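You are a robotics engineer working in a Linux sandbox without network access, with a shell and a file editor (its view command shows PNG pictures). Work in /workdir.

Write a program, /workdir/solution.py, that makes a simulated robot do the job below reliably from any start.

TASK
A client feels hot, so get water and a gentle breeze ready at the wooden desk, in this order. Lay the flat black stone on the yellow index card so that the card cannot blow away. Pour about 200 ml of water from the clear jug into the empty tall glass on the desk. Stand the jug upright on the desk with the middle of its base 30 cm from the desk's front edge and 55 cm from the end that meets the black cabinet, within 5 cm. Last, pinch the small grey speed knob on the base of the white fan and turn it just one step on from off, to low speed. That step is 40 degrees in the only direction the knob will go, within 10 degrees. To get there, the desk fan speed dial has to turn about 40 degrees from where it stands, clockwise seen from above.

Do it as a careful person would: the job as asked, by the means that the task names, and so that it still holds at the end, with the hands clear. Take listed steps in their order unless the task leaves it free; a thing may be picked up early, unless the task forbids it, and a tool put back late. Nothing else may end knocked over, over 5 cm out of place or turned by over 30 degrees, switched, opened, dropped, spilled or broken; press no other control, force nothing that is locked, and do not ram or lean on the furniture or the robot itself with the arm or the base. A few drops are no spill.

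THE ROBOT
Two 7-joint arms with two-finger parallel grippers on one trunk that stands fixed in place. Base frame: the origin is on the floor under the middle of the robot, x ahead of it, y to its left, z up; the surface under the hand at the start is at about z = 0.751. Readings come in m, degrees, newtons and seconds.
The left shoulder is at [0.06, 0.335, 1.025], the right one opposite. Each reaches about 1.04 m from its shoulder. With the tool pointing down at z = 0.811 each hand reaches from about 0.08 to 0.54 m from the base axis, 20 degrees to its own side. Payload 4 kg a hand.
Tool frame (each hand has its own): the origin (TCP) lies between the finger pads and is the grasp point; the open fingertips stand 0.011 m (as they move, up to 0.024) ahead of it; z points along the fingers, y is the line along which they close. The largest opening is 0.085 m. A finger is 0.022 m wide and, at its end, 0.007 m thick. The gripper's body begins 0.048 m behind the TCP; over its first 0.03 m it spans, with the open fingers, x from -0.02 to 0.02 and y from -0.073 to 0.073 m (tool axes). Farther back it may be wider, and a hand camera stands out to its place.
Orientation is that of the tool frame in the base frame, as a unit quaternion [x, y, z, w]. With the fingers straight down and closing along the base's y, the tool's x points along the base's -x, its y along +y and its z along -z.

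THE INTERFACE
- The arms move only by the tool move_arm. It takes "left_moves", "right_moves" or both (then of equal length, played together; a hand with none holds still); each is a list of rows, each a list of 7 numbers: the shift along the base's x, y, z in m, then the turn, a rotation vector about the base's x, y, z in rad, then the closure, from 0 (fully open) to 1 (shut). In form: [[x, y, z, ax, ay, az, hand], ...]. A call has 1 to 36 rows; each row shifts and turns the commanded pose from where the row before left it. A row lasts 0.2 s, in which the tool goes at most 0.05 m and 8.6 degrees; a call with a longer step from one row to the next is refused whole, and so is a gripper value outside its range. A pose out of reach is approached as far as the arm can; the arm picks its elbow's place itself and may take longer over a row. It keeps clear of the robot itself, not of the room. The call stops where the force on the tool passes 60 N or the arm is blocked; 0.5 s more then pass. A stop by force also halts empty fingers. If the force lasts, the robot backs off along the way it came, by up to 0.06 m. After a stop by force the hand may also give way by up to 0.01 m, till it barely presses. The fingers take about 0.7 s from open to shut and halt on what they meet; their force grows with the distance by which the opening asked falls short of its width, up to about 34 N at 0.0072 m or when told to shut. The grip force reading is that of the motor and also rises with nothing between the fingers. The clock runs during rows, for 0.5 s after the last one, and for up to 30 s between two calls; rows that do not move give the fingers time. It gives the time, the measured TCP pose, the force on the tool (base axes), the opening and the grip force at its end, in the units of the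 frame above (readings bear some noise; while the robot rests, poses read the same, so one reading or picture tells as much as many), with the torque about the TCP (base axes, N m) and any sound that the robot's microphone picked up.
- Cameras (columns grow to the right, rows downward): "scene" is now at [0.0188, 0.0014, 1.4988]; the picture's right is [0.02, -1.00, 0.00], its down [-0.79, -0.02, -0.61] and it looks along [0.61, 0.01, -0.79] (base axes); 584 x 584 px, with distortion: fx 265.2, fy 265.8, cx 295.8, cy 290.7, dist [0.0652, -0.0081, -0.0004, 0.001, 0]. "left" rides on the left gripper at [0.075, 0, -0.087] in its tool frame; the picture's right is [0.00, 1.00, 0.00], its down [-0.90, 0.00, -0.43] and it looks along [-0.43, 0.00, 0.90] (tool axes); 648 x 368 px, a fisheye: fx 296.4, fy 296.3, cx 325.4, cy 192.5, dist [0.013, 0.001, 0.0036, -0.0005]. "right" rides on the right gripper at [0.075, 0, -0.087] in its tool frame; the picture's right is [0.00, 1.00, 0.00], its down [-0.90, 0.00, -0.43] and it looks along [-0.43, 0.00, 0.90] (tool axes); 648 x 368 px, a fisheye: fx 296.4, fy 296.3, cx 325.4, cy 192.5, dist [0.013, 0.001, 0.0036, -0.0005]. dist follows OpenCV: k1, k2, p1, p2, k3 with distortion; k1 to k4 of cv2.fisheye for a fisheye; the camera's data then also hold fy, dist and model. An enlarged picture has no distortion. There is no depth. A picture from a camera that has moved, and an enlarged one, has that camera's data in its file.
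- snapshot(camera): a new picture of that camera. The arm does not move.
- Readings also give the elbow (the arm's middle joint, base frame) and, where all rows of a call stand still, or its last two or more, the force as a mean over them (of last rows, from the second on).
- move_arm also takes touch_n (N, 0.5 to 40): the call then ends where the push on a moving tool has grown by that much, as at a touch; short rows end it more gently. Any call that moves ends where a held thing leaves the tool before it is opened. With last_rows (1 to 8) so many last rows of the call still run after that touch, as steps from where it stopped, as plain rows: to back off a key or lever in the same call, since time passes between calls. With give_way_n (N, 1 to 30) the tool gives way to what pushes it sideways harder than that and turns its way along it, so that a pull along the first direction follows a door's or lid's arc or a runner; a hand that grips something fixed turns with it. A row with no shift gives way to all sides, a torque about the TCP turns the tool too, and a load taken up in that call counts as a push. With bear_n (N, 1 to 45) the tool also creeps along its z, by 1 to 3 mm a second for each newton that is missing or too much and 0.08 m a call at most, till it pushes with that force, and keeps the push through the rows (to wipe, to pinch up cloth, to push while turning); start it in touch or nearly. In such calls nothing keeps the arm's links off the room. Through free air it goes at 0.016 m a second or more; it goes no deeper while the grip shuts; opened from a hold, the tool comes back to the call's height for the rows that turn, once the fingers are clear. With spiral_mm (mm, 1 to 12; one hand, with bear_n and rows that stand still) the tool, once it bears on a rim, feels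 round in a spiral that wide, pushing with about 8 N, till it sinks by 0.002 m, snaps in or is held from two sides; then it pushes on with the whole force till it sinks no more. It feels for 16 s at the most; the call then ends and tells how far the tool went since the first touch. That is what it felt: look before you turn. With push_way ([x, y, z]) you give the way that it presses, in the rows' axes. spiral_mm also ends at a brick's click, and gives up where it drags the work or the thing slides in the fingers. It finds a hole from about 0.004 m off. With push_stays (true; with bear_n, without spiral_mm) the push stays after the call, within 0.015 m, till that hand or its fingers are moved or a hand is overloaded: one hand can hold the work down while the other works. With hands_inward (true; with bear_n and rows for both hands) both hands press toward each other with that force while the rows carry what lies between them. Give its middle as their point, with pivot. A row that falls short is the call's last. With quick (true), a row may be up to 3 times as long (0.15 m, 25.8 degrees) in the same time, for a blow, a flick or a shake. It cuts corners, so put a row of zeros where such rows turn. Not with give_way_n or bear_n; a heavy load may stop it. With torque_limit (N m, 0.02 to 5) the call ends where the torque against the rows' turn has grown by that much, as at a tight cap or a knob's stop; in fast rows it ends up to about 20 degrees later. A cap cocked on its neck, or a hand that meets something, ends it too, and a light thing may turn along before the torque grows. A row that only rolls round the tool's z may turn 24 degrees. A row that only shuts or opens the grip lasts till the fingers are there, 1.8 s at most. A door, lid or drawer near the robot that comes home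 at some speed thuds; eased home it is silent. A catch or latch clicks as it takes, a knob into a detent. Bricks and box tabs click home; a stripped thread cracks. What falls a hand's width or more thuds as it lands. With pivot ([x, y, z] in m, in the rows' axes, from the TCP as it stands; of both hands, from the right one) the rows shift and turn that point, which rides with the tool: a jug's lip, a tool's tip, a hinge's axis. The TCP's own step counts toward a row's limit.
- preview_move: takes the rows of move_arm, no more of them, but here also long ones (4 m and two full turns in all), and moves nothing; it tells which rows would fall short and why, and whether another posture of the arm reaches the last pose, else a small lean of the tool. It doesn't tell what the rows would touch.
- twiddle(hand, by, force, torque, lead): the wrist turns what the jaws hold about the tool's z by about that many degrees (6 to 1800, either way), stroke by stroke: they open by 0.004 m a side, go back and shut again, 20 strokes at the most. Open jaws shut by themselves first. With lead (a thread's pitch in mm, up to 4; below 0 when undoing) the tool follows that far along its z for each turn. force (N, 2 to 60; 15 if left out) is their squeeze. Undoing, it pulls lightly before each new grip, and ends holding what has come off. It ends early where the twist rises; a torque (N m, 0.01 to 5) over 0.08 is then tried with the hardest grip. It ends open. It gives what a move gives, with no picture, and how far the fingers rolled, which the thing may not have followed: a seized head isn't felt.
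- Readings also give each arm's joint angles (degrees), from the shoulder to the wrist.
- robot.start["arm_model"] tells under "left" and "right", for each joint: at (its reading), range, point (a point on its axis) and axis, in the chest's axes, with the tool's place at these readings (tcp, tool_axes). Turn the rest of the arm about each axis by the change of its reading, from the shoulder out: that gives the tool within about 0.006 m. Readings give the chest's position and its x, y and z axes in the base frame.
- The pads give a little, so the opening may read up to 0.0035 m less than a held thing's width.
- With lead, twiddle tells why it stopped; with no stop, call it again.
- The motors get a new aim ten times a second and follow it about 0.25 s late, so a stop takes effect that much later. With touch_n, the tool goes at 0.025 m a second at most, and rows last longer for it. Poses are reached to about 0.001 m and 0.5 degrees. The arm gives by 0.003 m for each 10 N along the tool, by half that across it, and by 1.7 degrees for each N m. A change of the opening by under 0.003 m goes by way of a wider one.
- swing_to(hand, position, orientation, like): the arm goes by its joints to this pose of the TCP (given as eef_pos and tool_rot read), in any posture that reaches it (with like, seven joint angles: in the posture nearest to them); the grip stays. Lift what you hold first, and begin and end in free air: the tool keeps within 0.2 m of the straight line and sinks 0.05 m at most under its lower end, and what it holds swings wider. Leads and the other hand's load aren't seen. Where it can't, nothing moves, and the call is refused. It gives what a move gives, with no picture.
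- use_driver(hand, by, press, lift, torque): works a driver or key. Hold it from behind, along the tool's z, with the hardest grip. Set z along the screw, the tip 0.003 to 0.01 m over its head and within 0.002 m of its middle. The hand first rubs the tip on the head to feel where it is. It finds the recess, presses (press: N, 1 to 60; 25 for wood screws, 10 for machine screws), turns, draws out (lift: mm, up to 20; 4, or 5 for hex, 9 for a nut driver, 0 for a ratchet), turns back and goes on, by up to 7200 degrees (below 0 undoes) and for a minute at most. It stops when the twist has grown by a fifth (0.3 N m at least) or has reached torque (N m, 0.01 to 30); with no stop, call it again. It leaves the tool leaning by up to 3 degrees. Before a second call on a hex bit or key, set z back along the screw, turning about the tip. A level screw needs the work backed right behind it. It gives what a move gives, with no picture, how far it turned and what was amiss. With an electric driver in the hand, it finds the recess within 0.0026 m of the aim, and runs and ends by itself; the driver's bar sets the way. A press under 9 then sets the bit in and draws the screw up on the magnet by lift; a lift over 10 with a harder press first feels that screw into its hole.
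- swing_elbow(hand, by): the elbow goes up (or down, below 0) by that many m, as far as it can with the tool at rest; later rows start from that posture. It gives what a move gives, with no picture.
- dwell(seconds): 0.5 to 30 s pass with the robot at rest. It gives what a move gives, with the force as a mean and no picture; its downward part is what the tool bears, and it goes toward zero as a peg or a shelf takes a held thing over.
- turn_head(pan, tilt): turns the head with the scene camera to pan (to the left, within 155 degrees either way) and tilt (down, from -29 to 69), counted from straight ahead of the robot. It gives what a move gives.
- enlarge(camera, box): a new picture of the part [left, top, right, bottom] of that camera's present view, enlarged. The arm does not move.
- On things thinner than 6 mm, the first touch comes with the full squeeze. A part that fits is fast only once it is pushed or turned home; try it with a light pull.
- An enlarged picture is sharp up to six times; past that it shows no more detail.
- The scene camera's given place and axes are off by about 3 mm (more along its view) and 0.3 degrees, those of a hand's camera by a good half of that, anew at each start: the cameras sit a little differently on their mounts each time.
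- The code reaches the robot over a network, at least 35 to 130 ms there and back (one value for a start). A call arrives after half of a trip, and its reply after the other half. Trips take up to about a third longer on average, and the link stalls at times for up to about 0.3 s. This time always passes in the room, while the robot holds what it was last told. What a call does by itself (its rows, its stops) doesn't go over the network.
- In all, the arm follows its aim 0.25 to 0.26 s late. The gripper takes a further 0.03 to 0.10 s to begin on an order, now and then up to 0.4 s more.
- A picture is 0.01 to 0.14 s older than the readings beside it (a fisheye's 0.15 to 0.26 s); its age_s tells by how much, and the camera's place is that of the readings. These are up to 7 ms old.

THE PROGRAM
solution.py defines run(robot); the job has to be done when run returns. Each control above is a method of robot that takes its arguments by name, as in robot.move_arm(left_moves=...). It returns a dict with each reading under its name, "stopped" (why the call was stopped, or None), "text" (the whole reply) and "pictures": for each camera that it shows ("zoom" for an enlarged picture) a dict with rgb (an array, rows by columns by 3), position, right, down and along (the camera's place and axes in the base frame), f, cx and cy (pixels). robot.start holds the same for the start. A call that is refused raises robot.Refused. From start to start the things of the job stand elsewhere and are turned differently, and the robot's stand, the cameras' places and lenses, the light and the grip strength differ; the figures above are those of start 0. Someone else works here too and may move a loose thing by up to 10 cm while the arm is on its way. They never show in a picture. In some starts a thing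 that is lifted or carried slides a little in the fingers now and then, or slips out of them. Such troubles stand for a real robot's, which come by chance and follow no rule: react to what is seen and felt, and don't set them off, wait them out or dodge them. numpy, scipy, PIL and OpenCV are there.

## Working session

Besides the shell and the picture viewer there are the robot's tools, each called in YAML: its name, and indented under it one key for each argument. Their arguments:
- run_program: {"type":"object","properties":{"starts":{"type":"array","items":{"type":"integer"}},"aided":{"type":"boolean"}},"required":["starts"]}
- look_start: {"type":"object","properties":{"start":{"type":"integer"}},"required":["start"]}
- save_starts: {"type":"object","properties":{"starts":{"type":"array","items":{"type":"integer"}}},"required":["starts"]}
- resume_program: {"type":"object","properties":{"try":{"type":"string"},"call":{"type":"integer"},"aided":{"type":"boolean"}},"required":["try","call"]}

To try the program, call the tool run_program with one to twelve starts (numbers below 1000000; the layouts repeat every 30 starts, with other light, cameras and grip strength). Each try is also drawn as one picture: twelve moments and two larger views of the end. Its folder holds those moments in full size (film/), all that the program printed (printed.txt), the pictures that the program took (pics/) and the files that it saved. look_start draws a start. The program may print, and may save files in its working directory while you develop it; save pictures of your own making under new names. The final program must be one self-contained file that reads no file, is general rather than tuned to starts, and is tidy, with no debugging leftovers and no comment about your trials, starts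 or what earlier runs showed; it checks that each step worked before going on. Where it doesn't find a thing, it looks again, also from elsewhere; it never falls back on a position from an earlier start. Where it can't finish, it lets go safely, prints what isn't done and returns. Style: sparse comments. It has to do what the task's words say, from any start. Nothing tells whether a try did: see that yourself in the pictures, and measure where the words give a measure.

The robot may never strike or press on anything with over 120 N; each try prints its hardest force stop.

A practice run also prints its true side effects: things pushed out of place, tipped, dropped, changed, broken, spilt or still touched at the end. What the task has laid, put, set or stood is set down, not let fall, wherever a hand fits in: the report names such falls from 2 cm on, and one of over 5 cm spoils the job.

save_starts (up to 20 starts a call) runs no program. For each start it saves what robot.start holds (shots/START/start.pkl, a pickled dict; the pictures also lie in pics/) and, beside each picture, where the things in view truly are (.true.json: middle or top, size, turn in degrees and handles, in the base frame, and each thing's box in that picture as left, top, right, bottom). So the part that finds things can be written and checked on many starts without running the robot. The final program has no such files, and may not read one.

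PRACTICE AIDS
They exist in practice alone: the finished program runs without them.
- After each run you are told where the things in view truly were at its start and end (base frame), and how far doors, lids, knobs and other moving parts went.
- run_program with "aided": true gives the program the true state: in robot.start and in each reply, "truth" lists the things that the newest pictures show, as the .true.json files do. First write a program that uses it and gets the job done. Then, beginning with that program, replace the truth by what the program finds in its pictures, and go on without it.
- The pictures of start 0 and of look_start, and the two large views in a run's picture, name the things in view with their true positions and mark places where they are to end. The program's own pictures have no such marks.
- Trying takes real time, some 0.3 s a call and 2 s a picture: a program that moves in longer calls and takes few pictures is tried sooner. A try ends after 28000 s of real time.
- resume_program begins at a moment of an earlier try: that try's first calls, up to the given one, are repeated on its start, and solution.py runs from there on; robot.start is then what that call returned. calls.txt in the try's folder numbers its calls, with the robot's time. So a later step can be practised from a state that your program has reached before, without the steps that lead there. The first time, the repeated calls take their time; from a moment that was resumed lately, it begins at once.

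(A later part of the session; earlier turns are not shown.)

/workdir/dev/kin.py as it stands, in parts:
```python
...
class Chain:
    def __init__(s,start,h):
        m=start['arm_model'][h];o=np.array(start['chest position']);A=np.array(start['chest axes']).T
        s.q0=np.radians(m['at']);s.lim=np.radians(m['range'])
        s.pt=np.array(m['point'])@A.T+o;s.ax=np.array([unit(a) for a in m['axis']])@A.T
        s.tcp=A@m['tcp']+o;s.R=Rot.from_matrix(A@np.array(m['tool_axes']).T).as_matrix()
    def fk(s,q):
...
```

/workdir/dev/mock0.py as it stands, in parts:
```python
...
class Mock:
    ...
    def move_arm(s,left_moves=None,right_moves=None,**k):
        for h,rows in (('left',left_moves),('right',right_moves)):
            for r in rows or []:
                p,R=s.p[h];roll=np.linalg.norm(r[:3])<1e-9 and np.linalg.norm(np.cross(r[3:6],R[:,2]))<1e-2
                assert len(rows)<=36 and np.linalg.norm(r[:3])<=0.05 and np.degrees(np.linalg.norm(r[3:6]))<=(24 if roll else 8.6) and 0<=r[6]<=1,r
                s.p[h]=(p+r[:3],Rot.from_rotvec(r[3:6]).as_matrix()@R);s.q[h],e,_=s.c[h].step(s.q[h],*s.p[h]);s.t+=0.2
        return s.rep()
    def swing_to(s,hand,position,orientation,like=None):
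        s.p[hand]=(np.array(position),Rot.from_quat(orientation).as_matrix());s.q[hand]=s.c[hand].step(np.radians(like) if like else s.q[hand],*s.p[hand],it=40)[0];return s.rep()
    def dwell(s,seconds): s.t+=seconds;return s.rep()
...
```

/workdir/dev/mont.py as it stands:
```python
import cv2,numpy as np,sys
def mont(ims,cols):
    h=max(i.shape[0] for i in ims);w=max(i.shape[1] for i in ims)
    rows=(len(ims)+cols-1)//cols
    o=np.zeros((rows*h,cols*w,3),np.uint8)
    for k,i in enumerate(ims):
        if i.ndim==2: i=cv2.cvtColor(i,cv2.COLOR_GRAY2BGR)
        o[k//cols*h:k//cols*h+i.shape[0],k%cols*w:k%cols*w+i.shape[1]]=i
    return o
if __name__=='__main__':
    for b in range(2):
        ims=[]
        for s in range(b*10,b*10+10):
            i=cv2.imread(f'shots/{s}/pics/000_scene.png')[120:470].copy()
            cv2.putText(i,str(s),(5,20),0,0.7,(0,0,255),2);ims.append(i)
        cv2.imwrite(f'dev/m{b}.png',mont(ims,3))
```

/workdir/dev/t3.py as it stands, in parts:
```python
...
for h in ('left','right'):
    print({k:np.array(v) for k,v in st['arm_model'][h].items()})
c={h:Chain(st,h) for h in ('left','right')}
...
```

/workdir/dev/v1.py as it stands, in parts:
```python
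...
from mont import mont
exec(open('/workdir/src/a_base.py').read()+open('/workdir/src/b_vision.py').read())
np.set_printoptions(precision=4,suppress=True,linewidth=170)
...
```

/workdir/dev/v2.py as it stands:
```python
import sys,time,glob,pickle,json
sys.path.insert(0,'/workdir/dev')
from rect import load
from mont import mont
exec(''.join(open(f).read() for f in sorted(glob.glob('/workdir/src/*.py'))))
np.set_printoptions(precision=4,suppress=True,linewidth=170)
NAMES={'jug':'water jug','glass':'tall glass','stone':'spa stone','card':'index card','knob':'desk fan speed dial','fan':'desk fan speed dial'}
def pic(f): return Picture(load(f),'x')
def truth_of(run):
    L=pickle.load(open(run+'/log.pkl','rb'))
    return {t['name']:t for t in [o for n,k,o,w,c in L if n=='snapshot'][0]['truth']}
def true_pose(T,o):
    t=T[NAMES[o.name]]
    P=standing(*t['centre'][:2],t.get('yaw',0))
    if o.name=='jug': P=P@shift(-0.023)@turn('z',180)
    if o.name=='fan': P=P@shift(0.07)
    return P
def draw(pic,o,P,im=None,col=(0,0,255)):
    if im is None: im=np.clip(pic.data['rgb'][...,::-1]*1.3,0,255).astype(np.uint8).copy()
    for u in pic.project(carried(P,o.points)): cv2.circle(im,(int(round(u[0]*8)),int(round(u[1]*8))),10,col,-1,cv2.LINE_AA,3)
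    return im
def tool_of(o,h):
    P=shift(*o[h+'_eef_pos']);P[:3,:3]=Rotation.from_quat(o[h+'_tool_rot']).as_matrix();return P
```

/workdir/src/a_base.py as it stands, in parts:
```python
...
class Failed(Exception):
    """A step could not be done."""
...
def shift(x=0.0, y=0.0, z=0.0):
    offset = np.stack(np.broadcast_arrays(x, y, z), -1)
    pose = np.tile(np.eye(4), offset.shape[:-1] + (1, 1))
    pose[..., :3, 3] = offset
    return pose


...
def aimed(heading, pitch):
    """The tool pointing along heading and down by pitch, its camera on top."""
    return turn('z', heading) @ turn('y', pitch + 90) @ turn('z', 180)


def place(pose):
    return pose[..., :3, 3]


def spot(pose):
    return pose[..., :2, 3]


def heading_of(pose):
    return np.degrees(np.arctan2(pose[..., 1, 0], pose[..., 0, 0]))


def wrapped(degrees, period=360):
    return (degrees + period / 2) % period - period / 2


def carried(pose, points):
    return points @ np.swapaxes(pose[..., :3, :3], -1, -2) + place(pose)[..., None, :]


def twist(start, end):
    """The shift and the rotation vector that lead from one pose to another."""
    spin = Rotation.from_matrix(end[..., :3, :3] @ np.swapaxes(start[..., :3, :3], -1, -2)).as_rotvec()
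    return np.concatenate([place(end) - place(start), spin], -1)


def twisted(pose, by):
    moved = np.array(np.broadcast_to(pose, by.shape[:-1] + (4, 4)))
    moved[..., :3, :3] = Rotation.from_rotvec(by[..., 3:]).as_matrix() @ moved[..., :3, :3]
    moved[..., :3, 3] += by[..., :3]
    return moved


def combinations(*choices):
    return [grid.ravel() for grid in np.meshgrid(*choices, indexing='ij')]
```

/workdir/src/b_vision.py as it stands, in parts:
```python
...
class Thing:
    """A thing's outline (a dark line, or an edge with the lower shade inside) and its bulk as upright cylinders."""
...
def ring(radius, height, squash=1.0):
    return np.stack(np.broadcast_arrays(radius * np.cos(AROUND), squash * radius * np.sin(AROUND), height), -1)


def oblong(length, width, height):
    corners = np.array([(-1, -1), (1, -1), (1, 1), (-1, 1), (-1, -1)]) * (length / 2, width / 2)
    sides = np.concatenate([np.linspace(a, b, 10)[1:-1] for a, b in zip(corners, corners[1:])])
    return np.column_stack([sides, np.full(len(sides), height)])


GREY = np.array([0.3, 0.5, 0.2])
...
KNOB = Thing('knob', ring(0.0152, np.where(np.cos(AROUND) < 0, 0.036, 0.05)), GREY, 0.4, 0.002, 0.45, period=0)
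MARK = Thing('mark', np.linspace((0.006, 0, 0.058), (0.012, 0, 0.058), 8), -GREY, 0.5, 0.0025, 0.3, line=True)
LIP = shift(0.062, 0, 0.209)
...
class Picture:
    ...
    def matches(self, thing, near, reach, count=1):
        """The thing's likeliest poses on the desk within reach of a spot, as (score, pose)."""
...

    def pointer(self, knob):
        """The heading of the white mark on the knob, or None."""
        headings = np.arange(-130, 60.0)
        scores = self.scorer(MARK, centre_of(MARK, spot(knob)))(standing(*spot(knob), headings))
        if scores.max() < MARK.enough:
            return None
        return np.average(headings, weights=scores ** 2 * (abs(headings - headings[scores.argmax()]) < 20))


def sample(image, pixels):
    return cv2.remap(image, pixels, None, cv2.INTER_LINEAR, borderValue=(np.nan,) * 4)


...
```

View /workdir/dev/b.png

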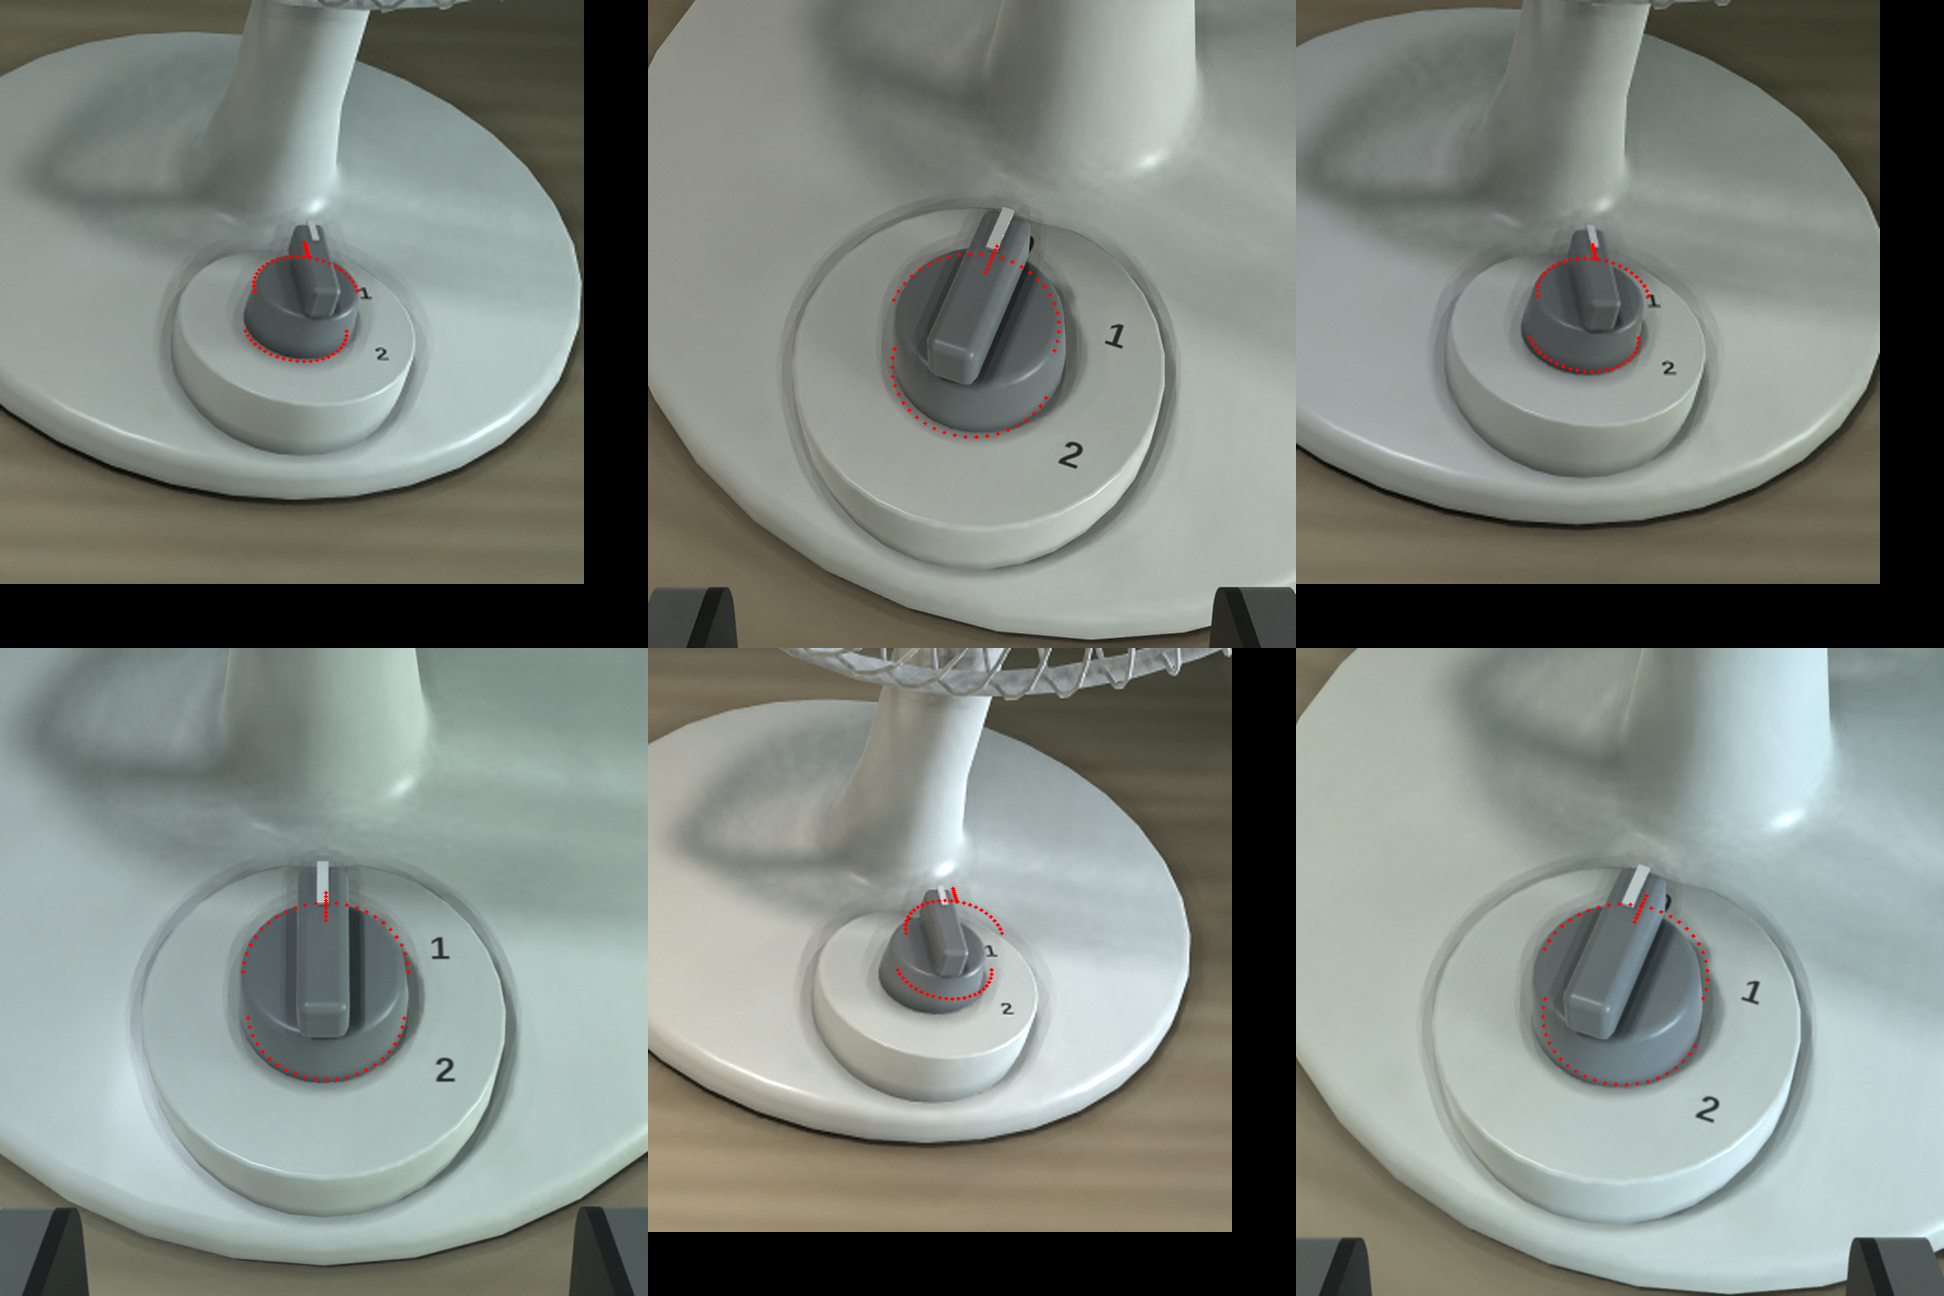

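```bash
cd /workdir && python - <<'EOF'
p='src/b_vision.py';s=open(p).read()
a=s.index("    def pointer(self");b=s.index("def sample(")
s=s[:a].rstrip()+"\n\n\n"+s[b:]
s=s.replace("MARK = Thing('mark', np.linspace((0.006, 0, 0.058), (0.012, 0, 0.058), 8), -GREY, 0.5, 0.0025, 0.3, line=True)",
"MARK = Thing('mark', oblong(0.0075, 0.0022, 0.061), -GREY, 0.4, 0.0006, 0.45, period=180)")
open(p,'w').write(s)
EOF
cd dev && cat > d5.py <<'EOF'
from v2 import *
ims=[]
for f in sorted(glob.glob('/workdir/runs/009_start3*/pics/0[12]*.png')):
    n=int(f.split('/')[-1][:3])
    if n<11 or n>19 and n<23 or ('zoom' not in f and n<23): continue
    run=f.split('/pics')[0];K=true_pose(truth_of(run),KNOB)
    p=pic(f);t=time.time();M=p.matches(MARK,spot(K),0.025,1);sc,Q=M[0]
    print(f[-26:],round(sc,2),spot(Q)-spot(K),round(wrapped(heading_of(Q),180),1),round(time.time()-t,2))
EOF
python d5.py
cd .. ; cat > src/d_arm.py <<'EOF'


# Moving

class Chain:
    """An arm's kinematics, for many postures at once."""

    def __init__(self, start, side):
        model = start['arm_model'][side]
        chest = shift(*start['chest position'])
        chest[:3, :3] = np.transpose(start['chest axes'])
        self.zero = np.radians(model['at'])
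        self.low, self.high = np.radians(model['range']).T
        self.points = carried(chest, np.array(model['point']))
        axes = np.array(model['axis']) @ chest[:3, :3].T
        self.axes = axes / norm(axes, axis=1, keepdims=True)
        self.screws = np.zeros((7, 4, 4))
        self.screws[:, :3, :3] = np.cross(np.eye(3), self.axes[:, None])
        self.screws[:, :3, 3] = np.cross(self.points, self.axes)
        self.tool = chest @ shift(*model['tcp'])
        self.tool[:3, :3] = Rotation.from_matrix(chest[:3, :3] @ np.transpose(model['tool_axes'])).as_matrix()

    def forward(self, joints):
        """The tool's pose, and each joint's point and axis."""
        pose, points, axes = shift(np.zeros(len(joints))), [], []
        for angle, screw, point, axis in zip((joints - self.zero).T[..., None, None], self.screws, self.points, self.axes):
            points.append(pose[:, :3, :3] @ point + place(pose))
            axes.append(pose[:, :3, :3] @ axis)
            pose = pose @ (np.eye(4) + np.sin(angle) * screw + (1 - np.cos(angle)) * (screw @ screw))
        return pose @ self.tool, np.stack(points, 1), np.stack(axes, 1)

    def toward(self, joints, target, rounds):
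        """Follows the target with the least motion of the joints, as the robot does."""
        for _ in range(rounds):
            tool, points, axes = self.forward(joints)
            effects = np.concatenate([np.cross(axes, place(tool)[:, None] - points), axes], -1)
            square = np.swapaxes(effects, 1, 2) @ effects + 1e-4 * np.eye(6)
            change = (effects @ np.linalg.solve(square, twist(tool, target)[..., None]))[..., 0]
            change /= np.maximum(1, abs(change).max(1, keepdims=True) / 0.3)
            joints = np.clip(joints + change, self.low, self.high)
        return joints


class Arm:
    WIDEST = 0.085

    def __init__(self, robot, side):
        self.robot, self.side = robot, side
        self.chain = Chain(robot.start, side)
        self.outward = np.sign(self.chain.points[1, 1])
        self.rest = shift(0.3, 0.49 * self.outward, 1.21) @ aimed(0, 90)
        self.closure = 0.0
        self.read(robot.start)
        self.aim = self.pose

    def read(self, reply):
        self.pose = shift(*reply[f'{self.side}_eef_pos'])
        self.pose[:3, :3] = Rotation.from_quat(reply[f'{self.side}_tool_rot']).as_matrix()
        self.joints = np.radians(reply[f'{self.side}_joint angles'])
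        self.opening = reply[f'{self.side}_opening']
        self.load = -reply.get(f'{self.side}_mean force', reply[f'{self.side}_ft_force'])[2]
        if reply['stopped']:
            self.aim = self.pose
        return reply['stopped']

    def play(self, steps, **options):
        rows = [[*map(float, step), float(self.closure)] for step in steps]
        return self.read(self.robot.move_arm(**{f'{self.side}_moves': rows}, **options))

    def go(self, pose, speed=0.15, touch=None):
        """Moves straight to a pose, easing in and out. With touch (N) it returns False if it met something."""
        by = twist(self.aim, pose)
        count = int(max(norm(by[:3]), norm(by[3:]) / 3) / (0.2 * speed)) + 2
        time = np.linspace(0, 1, count + 1)
        steps = np.outer(np.diff(3 * time ** 2 - 2 * time ** 3), by)
        for first in range(0, count, 36):
            stop = self.play(steps[first:first + 36], **({'touch_n': touch} if touch else {}))
            if stop and not touch:
                raise Failed(f'the {self.side} arm was stopped: {stop}')
            if stop:
                return False
        self.aim = pose
        return True

    def feel_to(self, pose):
        """Moves slowly to a pose, and backs off if something is in the way."""
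        start = self.aim
        self.go(pose, 0.04, touch=4)
        if norm(place(self.pose) - place(pose)) > 0.008:
            self.go(start, 0.05)
            raise Failed(f'the {self.side} hand met something on its way')

    def swing(self, pose, like):
        try:
            self.read(self.robot.swing_to(hand=self.side, position=place(pose).tolist(), like=np.degrees(like).tolist(),
                                          orientation=Rotation.from_matrix(pose[:3, :3]).as_quat().tolist()))
            self.aim = self.pose
        except self.robot.Refused:
            self.go(pose)

    def open(self, width):
        self.closure = 1 - min(width, self.WIDEST) / self.WIDEST
        self.play([np.zeros(6)])

    def pinch(self, thinnest, thickest):
        self.open(0)
        if not thinnest < self.opening < thickest:
            raise Failed(f'the {self.side} fingers shut to {self.opening * 1000:.0f} mm')

    def holds(self):
        return self.closure == 1 and self.opening > 0.003

    def weigh(self, seconds):
        self.read(self.robot.dwell(seconds=seconds))
        return self.load

    def overhead(self, pose):
        """The pose raised above the loose things and drawn in, where the arm is free to swing."""
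        raised = shift(z=np.maximum(0, 1.08 - place(pose)[..., 2])) @ pose
        wrist = place(raised @ shift(z=-0.31)) - self.chain.points[1]
        far = norm(wrist[..., :2], axis=-1)
        excess = np.maximum(far - np.sqrt(np.maximum(0.62 ** 2 - wrist[..., 2] ** 2, 0.1)), place(pose)[..., 0] - 0.62)
        return shift(*(-np.maximum(excess, 0) / far * wrist[..., :2].T)) @ raised

    def park(self):
        if norm(place(self.aim) - place(self.rest)) > 0.02:
            self.go(shift(z=max(0, 1.08 - place(self.aim)[2])) @ self.aim)
            self.go(self.overhead(self.aim))
            self.swing(self.rest, np.radians([0, 0, 0, 80, 0, 100, 0]))


# Balls (x, y, z, radius) that fill the hand with its camera, and the jug.
HAND = np.array([(0, 0, -0.11, 0.042), (0, 0, -0.2, 0.048), (0, 0, -0.31, 0.055)]
                + [(x, side * y, z, radius) for side in (-1, 1) for x, y, z, radius in
                   ((0, 0.036, -0.015, 0.012), (0, 0.05, -0.06, 0.024), (0.07, 0.02, -0.095, 0.022),
                    (0.05, 0.025, -0.175, 0.028))])
JUG_BALLS = np.array([(0, 0, 0.065, 0.06), (0, 0, 0.16, 0.054), (0.055, 0, 0.2, 0.01), (-0.085, 0, 0.11, 0.03)]
                     + [(*point, 0) for point in ring(0.06, 0)[::6]])
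STONE_BALLS = np.array([(*point, 0) for point in ring(0.037, 0, 0.76)[::8]])
POSTURES = np.radians([(0, 30, 0, 90, 0, 50, 0), (-30, 45, -40, 95, 0, 40, 35), (-55, 65, -78, 100, 0, 30, 70)])


class Ways:
    """Many ways that an arm might go, tried side by side. A way is dearer the nearer it comes to a limit or a thing.

    each holds one array for every choice made so far, with one entry for each way.
    """

    def __init__(self, arm, room):
        self.arm, self.room = arm, room
        self.each = SimpleNamespace(joints=arm.joints[None], tool=arm.aim[None], price=np.zeros(1), strain=np.zeros((1, 7)))

    def costs(self):
        return self.each.price + (self.each.strain ** 2).sum(1) + 5 * (self.each.strain.max(1) >= 1)

    def pick(self, index):
        vars(self.each).update({name: values[index] for name, values in vars(self.each).items()})

    def keep(self, count):
        order = np.argsort(self.costs())[:count]
        self.pick(order[:max(1, (self.costs()[order] < 5).sum())])

    def branch(self, price=0.0, **choices):
        """Goes on from every way with every one of the choices."""
        count = len(next(iter(choices.values())))
        old, new = combinations(np.arange(len(self.each.price)), np.arange(count))
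        self.pick(old)
        vars(self.each).update({name: np.asarray(values)[new] for name, values in choices.items()})
        self.each.price = self.each.price + np.broadcast_to(price, count)[new]

    def best(self, purpose):
        self.keep(1)
        if self.costs()[0] >= 5:
            raise Failed(f'the arm has no way to {purpose}')
        return SimpleNamespace(**{name: values[0] for name, values in vars(self.each).items()})

    def body(self, tool, points):
        """The middles and radii of balls that fill the arm from the elbow on."""
        forearm = np.linspace(points[:, 3], points[:, 5], 4, endpoint=False, axis=1)
        return np.concatenate([carried(tool, HAND[:, :3]), forearm], 1), np.concatenate([HAND[:, 3], [0.055] * 4])

    def arrive(self, joints, target=None, haste=0.0, balls=None, held=None, load=0.0, without=()):
        """Notes how much of each margin the postures use up: nothing at 0, all of it at 1."""
        chain = self.arm.chain
        tool, points, axes = chain.forward(joints)
        middles, radii = self.body(tool, points)
        room = np.minimum(self.room(middles, without), middles[..., 2] - DESK + 0.015) - radii
        error = np.zeros((len(tool), 6)) if target is None else twist(tool, target)
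        moment = 19.4 * (points[:, 3] + points[:, 5] - 2 * points[:, 1])
        moment += (10.4 + np.reshape(load, (-1, 1))) * (place(tool) - points[:, 1])
        strain = [norm(error * (1, 1, 1, 0.2, 0.2, 0.2), axis=1) / 0.004 - 0.25,
                  1 - np.minimum(joints - chain.low, chain.high - joints).min(1) / 0.25,
                  haste / 6 - 0.7,
                  (1.0 - points[:, 3, 2]) / 0.1,
                  (abs(np.cross(axes[:, 1], moment)[:, 2]) - 30) / 5,
                  1 - room.min(1) / 0.04,
                  0 if balls is None else 1 - (self.room(carried(tool @ held, balls[:, :3]), without) - balls[:, 3]).min(1) / 0.025]
        self.each.strain = np.maximum(self.each.strain, np.stack(np.broadcast_arrays(*strain), 1))

    def enter(self, pose_of):
        """Swings the arm by its joints to the poses pose_of(each), in several postures."""
        self.branch(like=POSTURES)
        each = self.each
        each.tool = each.entry = pose_of(each)
        each.like = self.arm.chain.toward(each.like, each.entry, 25)
        for share in np.arange(1, 8) / 8:
            self.arrive(each.joints + share * (each.like - each.joints))
        each.joints = each.like
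        self.arrive(each.joints, each.entry)
        self.keep(None)

    def go(self, target, **circumstances):
        each = self.each
        target = np.broadcast_to(target, each.tool.shape)
        by = twist(each.tool, target)
        length = 4 * norm(by[:, :3], axis=1) + norm(by[:, 3:], axis=1)
        count = int(length.max() / 0.16) + 1
        for share in np.arange(1, count + 1) / count:
            pose = twisted(each.tool, share * by)
            joints = self.arm.chain.toward(each.joints, pose, 3)
            haste = abs(joints - each.joints).max(1) / (length / count + 0.02)
            self.arrive(joints, pose, haste, **circumstances)
            each.joints = joints
        each.tool = target
        self.keep(None)

    def follow(self, route, **circumstances):
        """Goes through the poses that route(each) lists."""
        for index in range(len(route(self.each))):
            self.go(route(self.each)[index], **{name: value(self.each) if callable(value) else value
                                                for name, value in circumstances.items()})
EOF
```

```text
_start32/pics/011_zoom.png 0.69 [ 0.0133 -0.0022] -0.5 0.33
_start32/pics/015_zoom.png 0.77 [0.0129 0.0001] 1.2 0.33
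_start32/pics/019_zoom.png 0.77 [0.0105 0.0004] 0.1 0.26
start32/pics/028_right.png 0.67 [ 0.0039 -0.0141] -33.2 0.4
_start33/pics/011_zoom.png 0.73 [0.0117 0.0005] -0.9 0.33
_start33/pics/016_zoom.png 0.76 [0.0115 0.0006] -0.9 0.28
_start33/pics/019_zoom.png 0.77 [0.012  0.0012] -0.8 0.33
start33/pics/029_right.png 0.75 [0.0148 0.0204] 52.0 0.39
_start34/pics/011_zoom.png 0.7 [0.0051 0.0052] -0.5 0.33
_start34/pics/016_zoom.png 0.76 [0.0106 0.0018] 0.8 0.33
_start34/pics/019_zoom.png 0.78 [0.0106 0.0014] 0.9 0.28
start34/pics/029_right.png 0.66 [ 0.0032 -0.014 ] -32.9 0.4
_start36/pics/011_zoom.png 0.72 [0.017  0.0001] -1.6 0.33
_start36/pics/015_zoom.png 0.78 [0.0116 0.0004] -0.1 0.28
_start36/pics/019_zoom.png 0.83 [ 0.0101 -0.0004] -0.3 0.33
start36/pics/028_right.png 0.71 [0.0102 0.0203] 55.3 0.38
```

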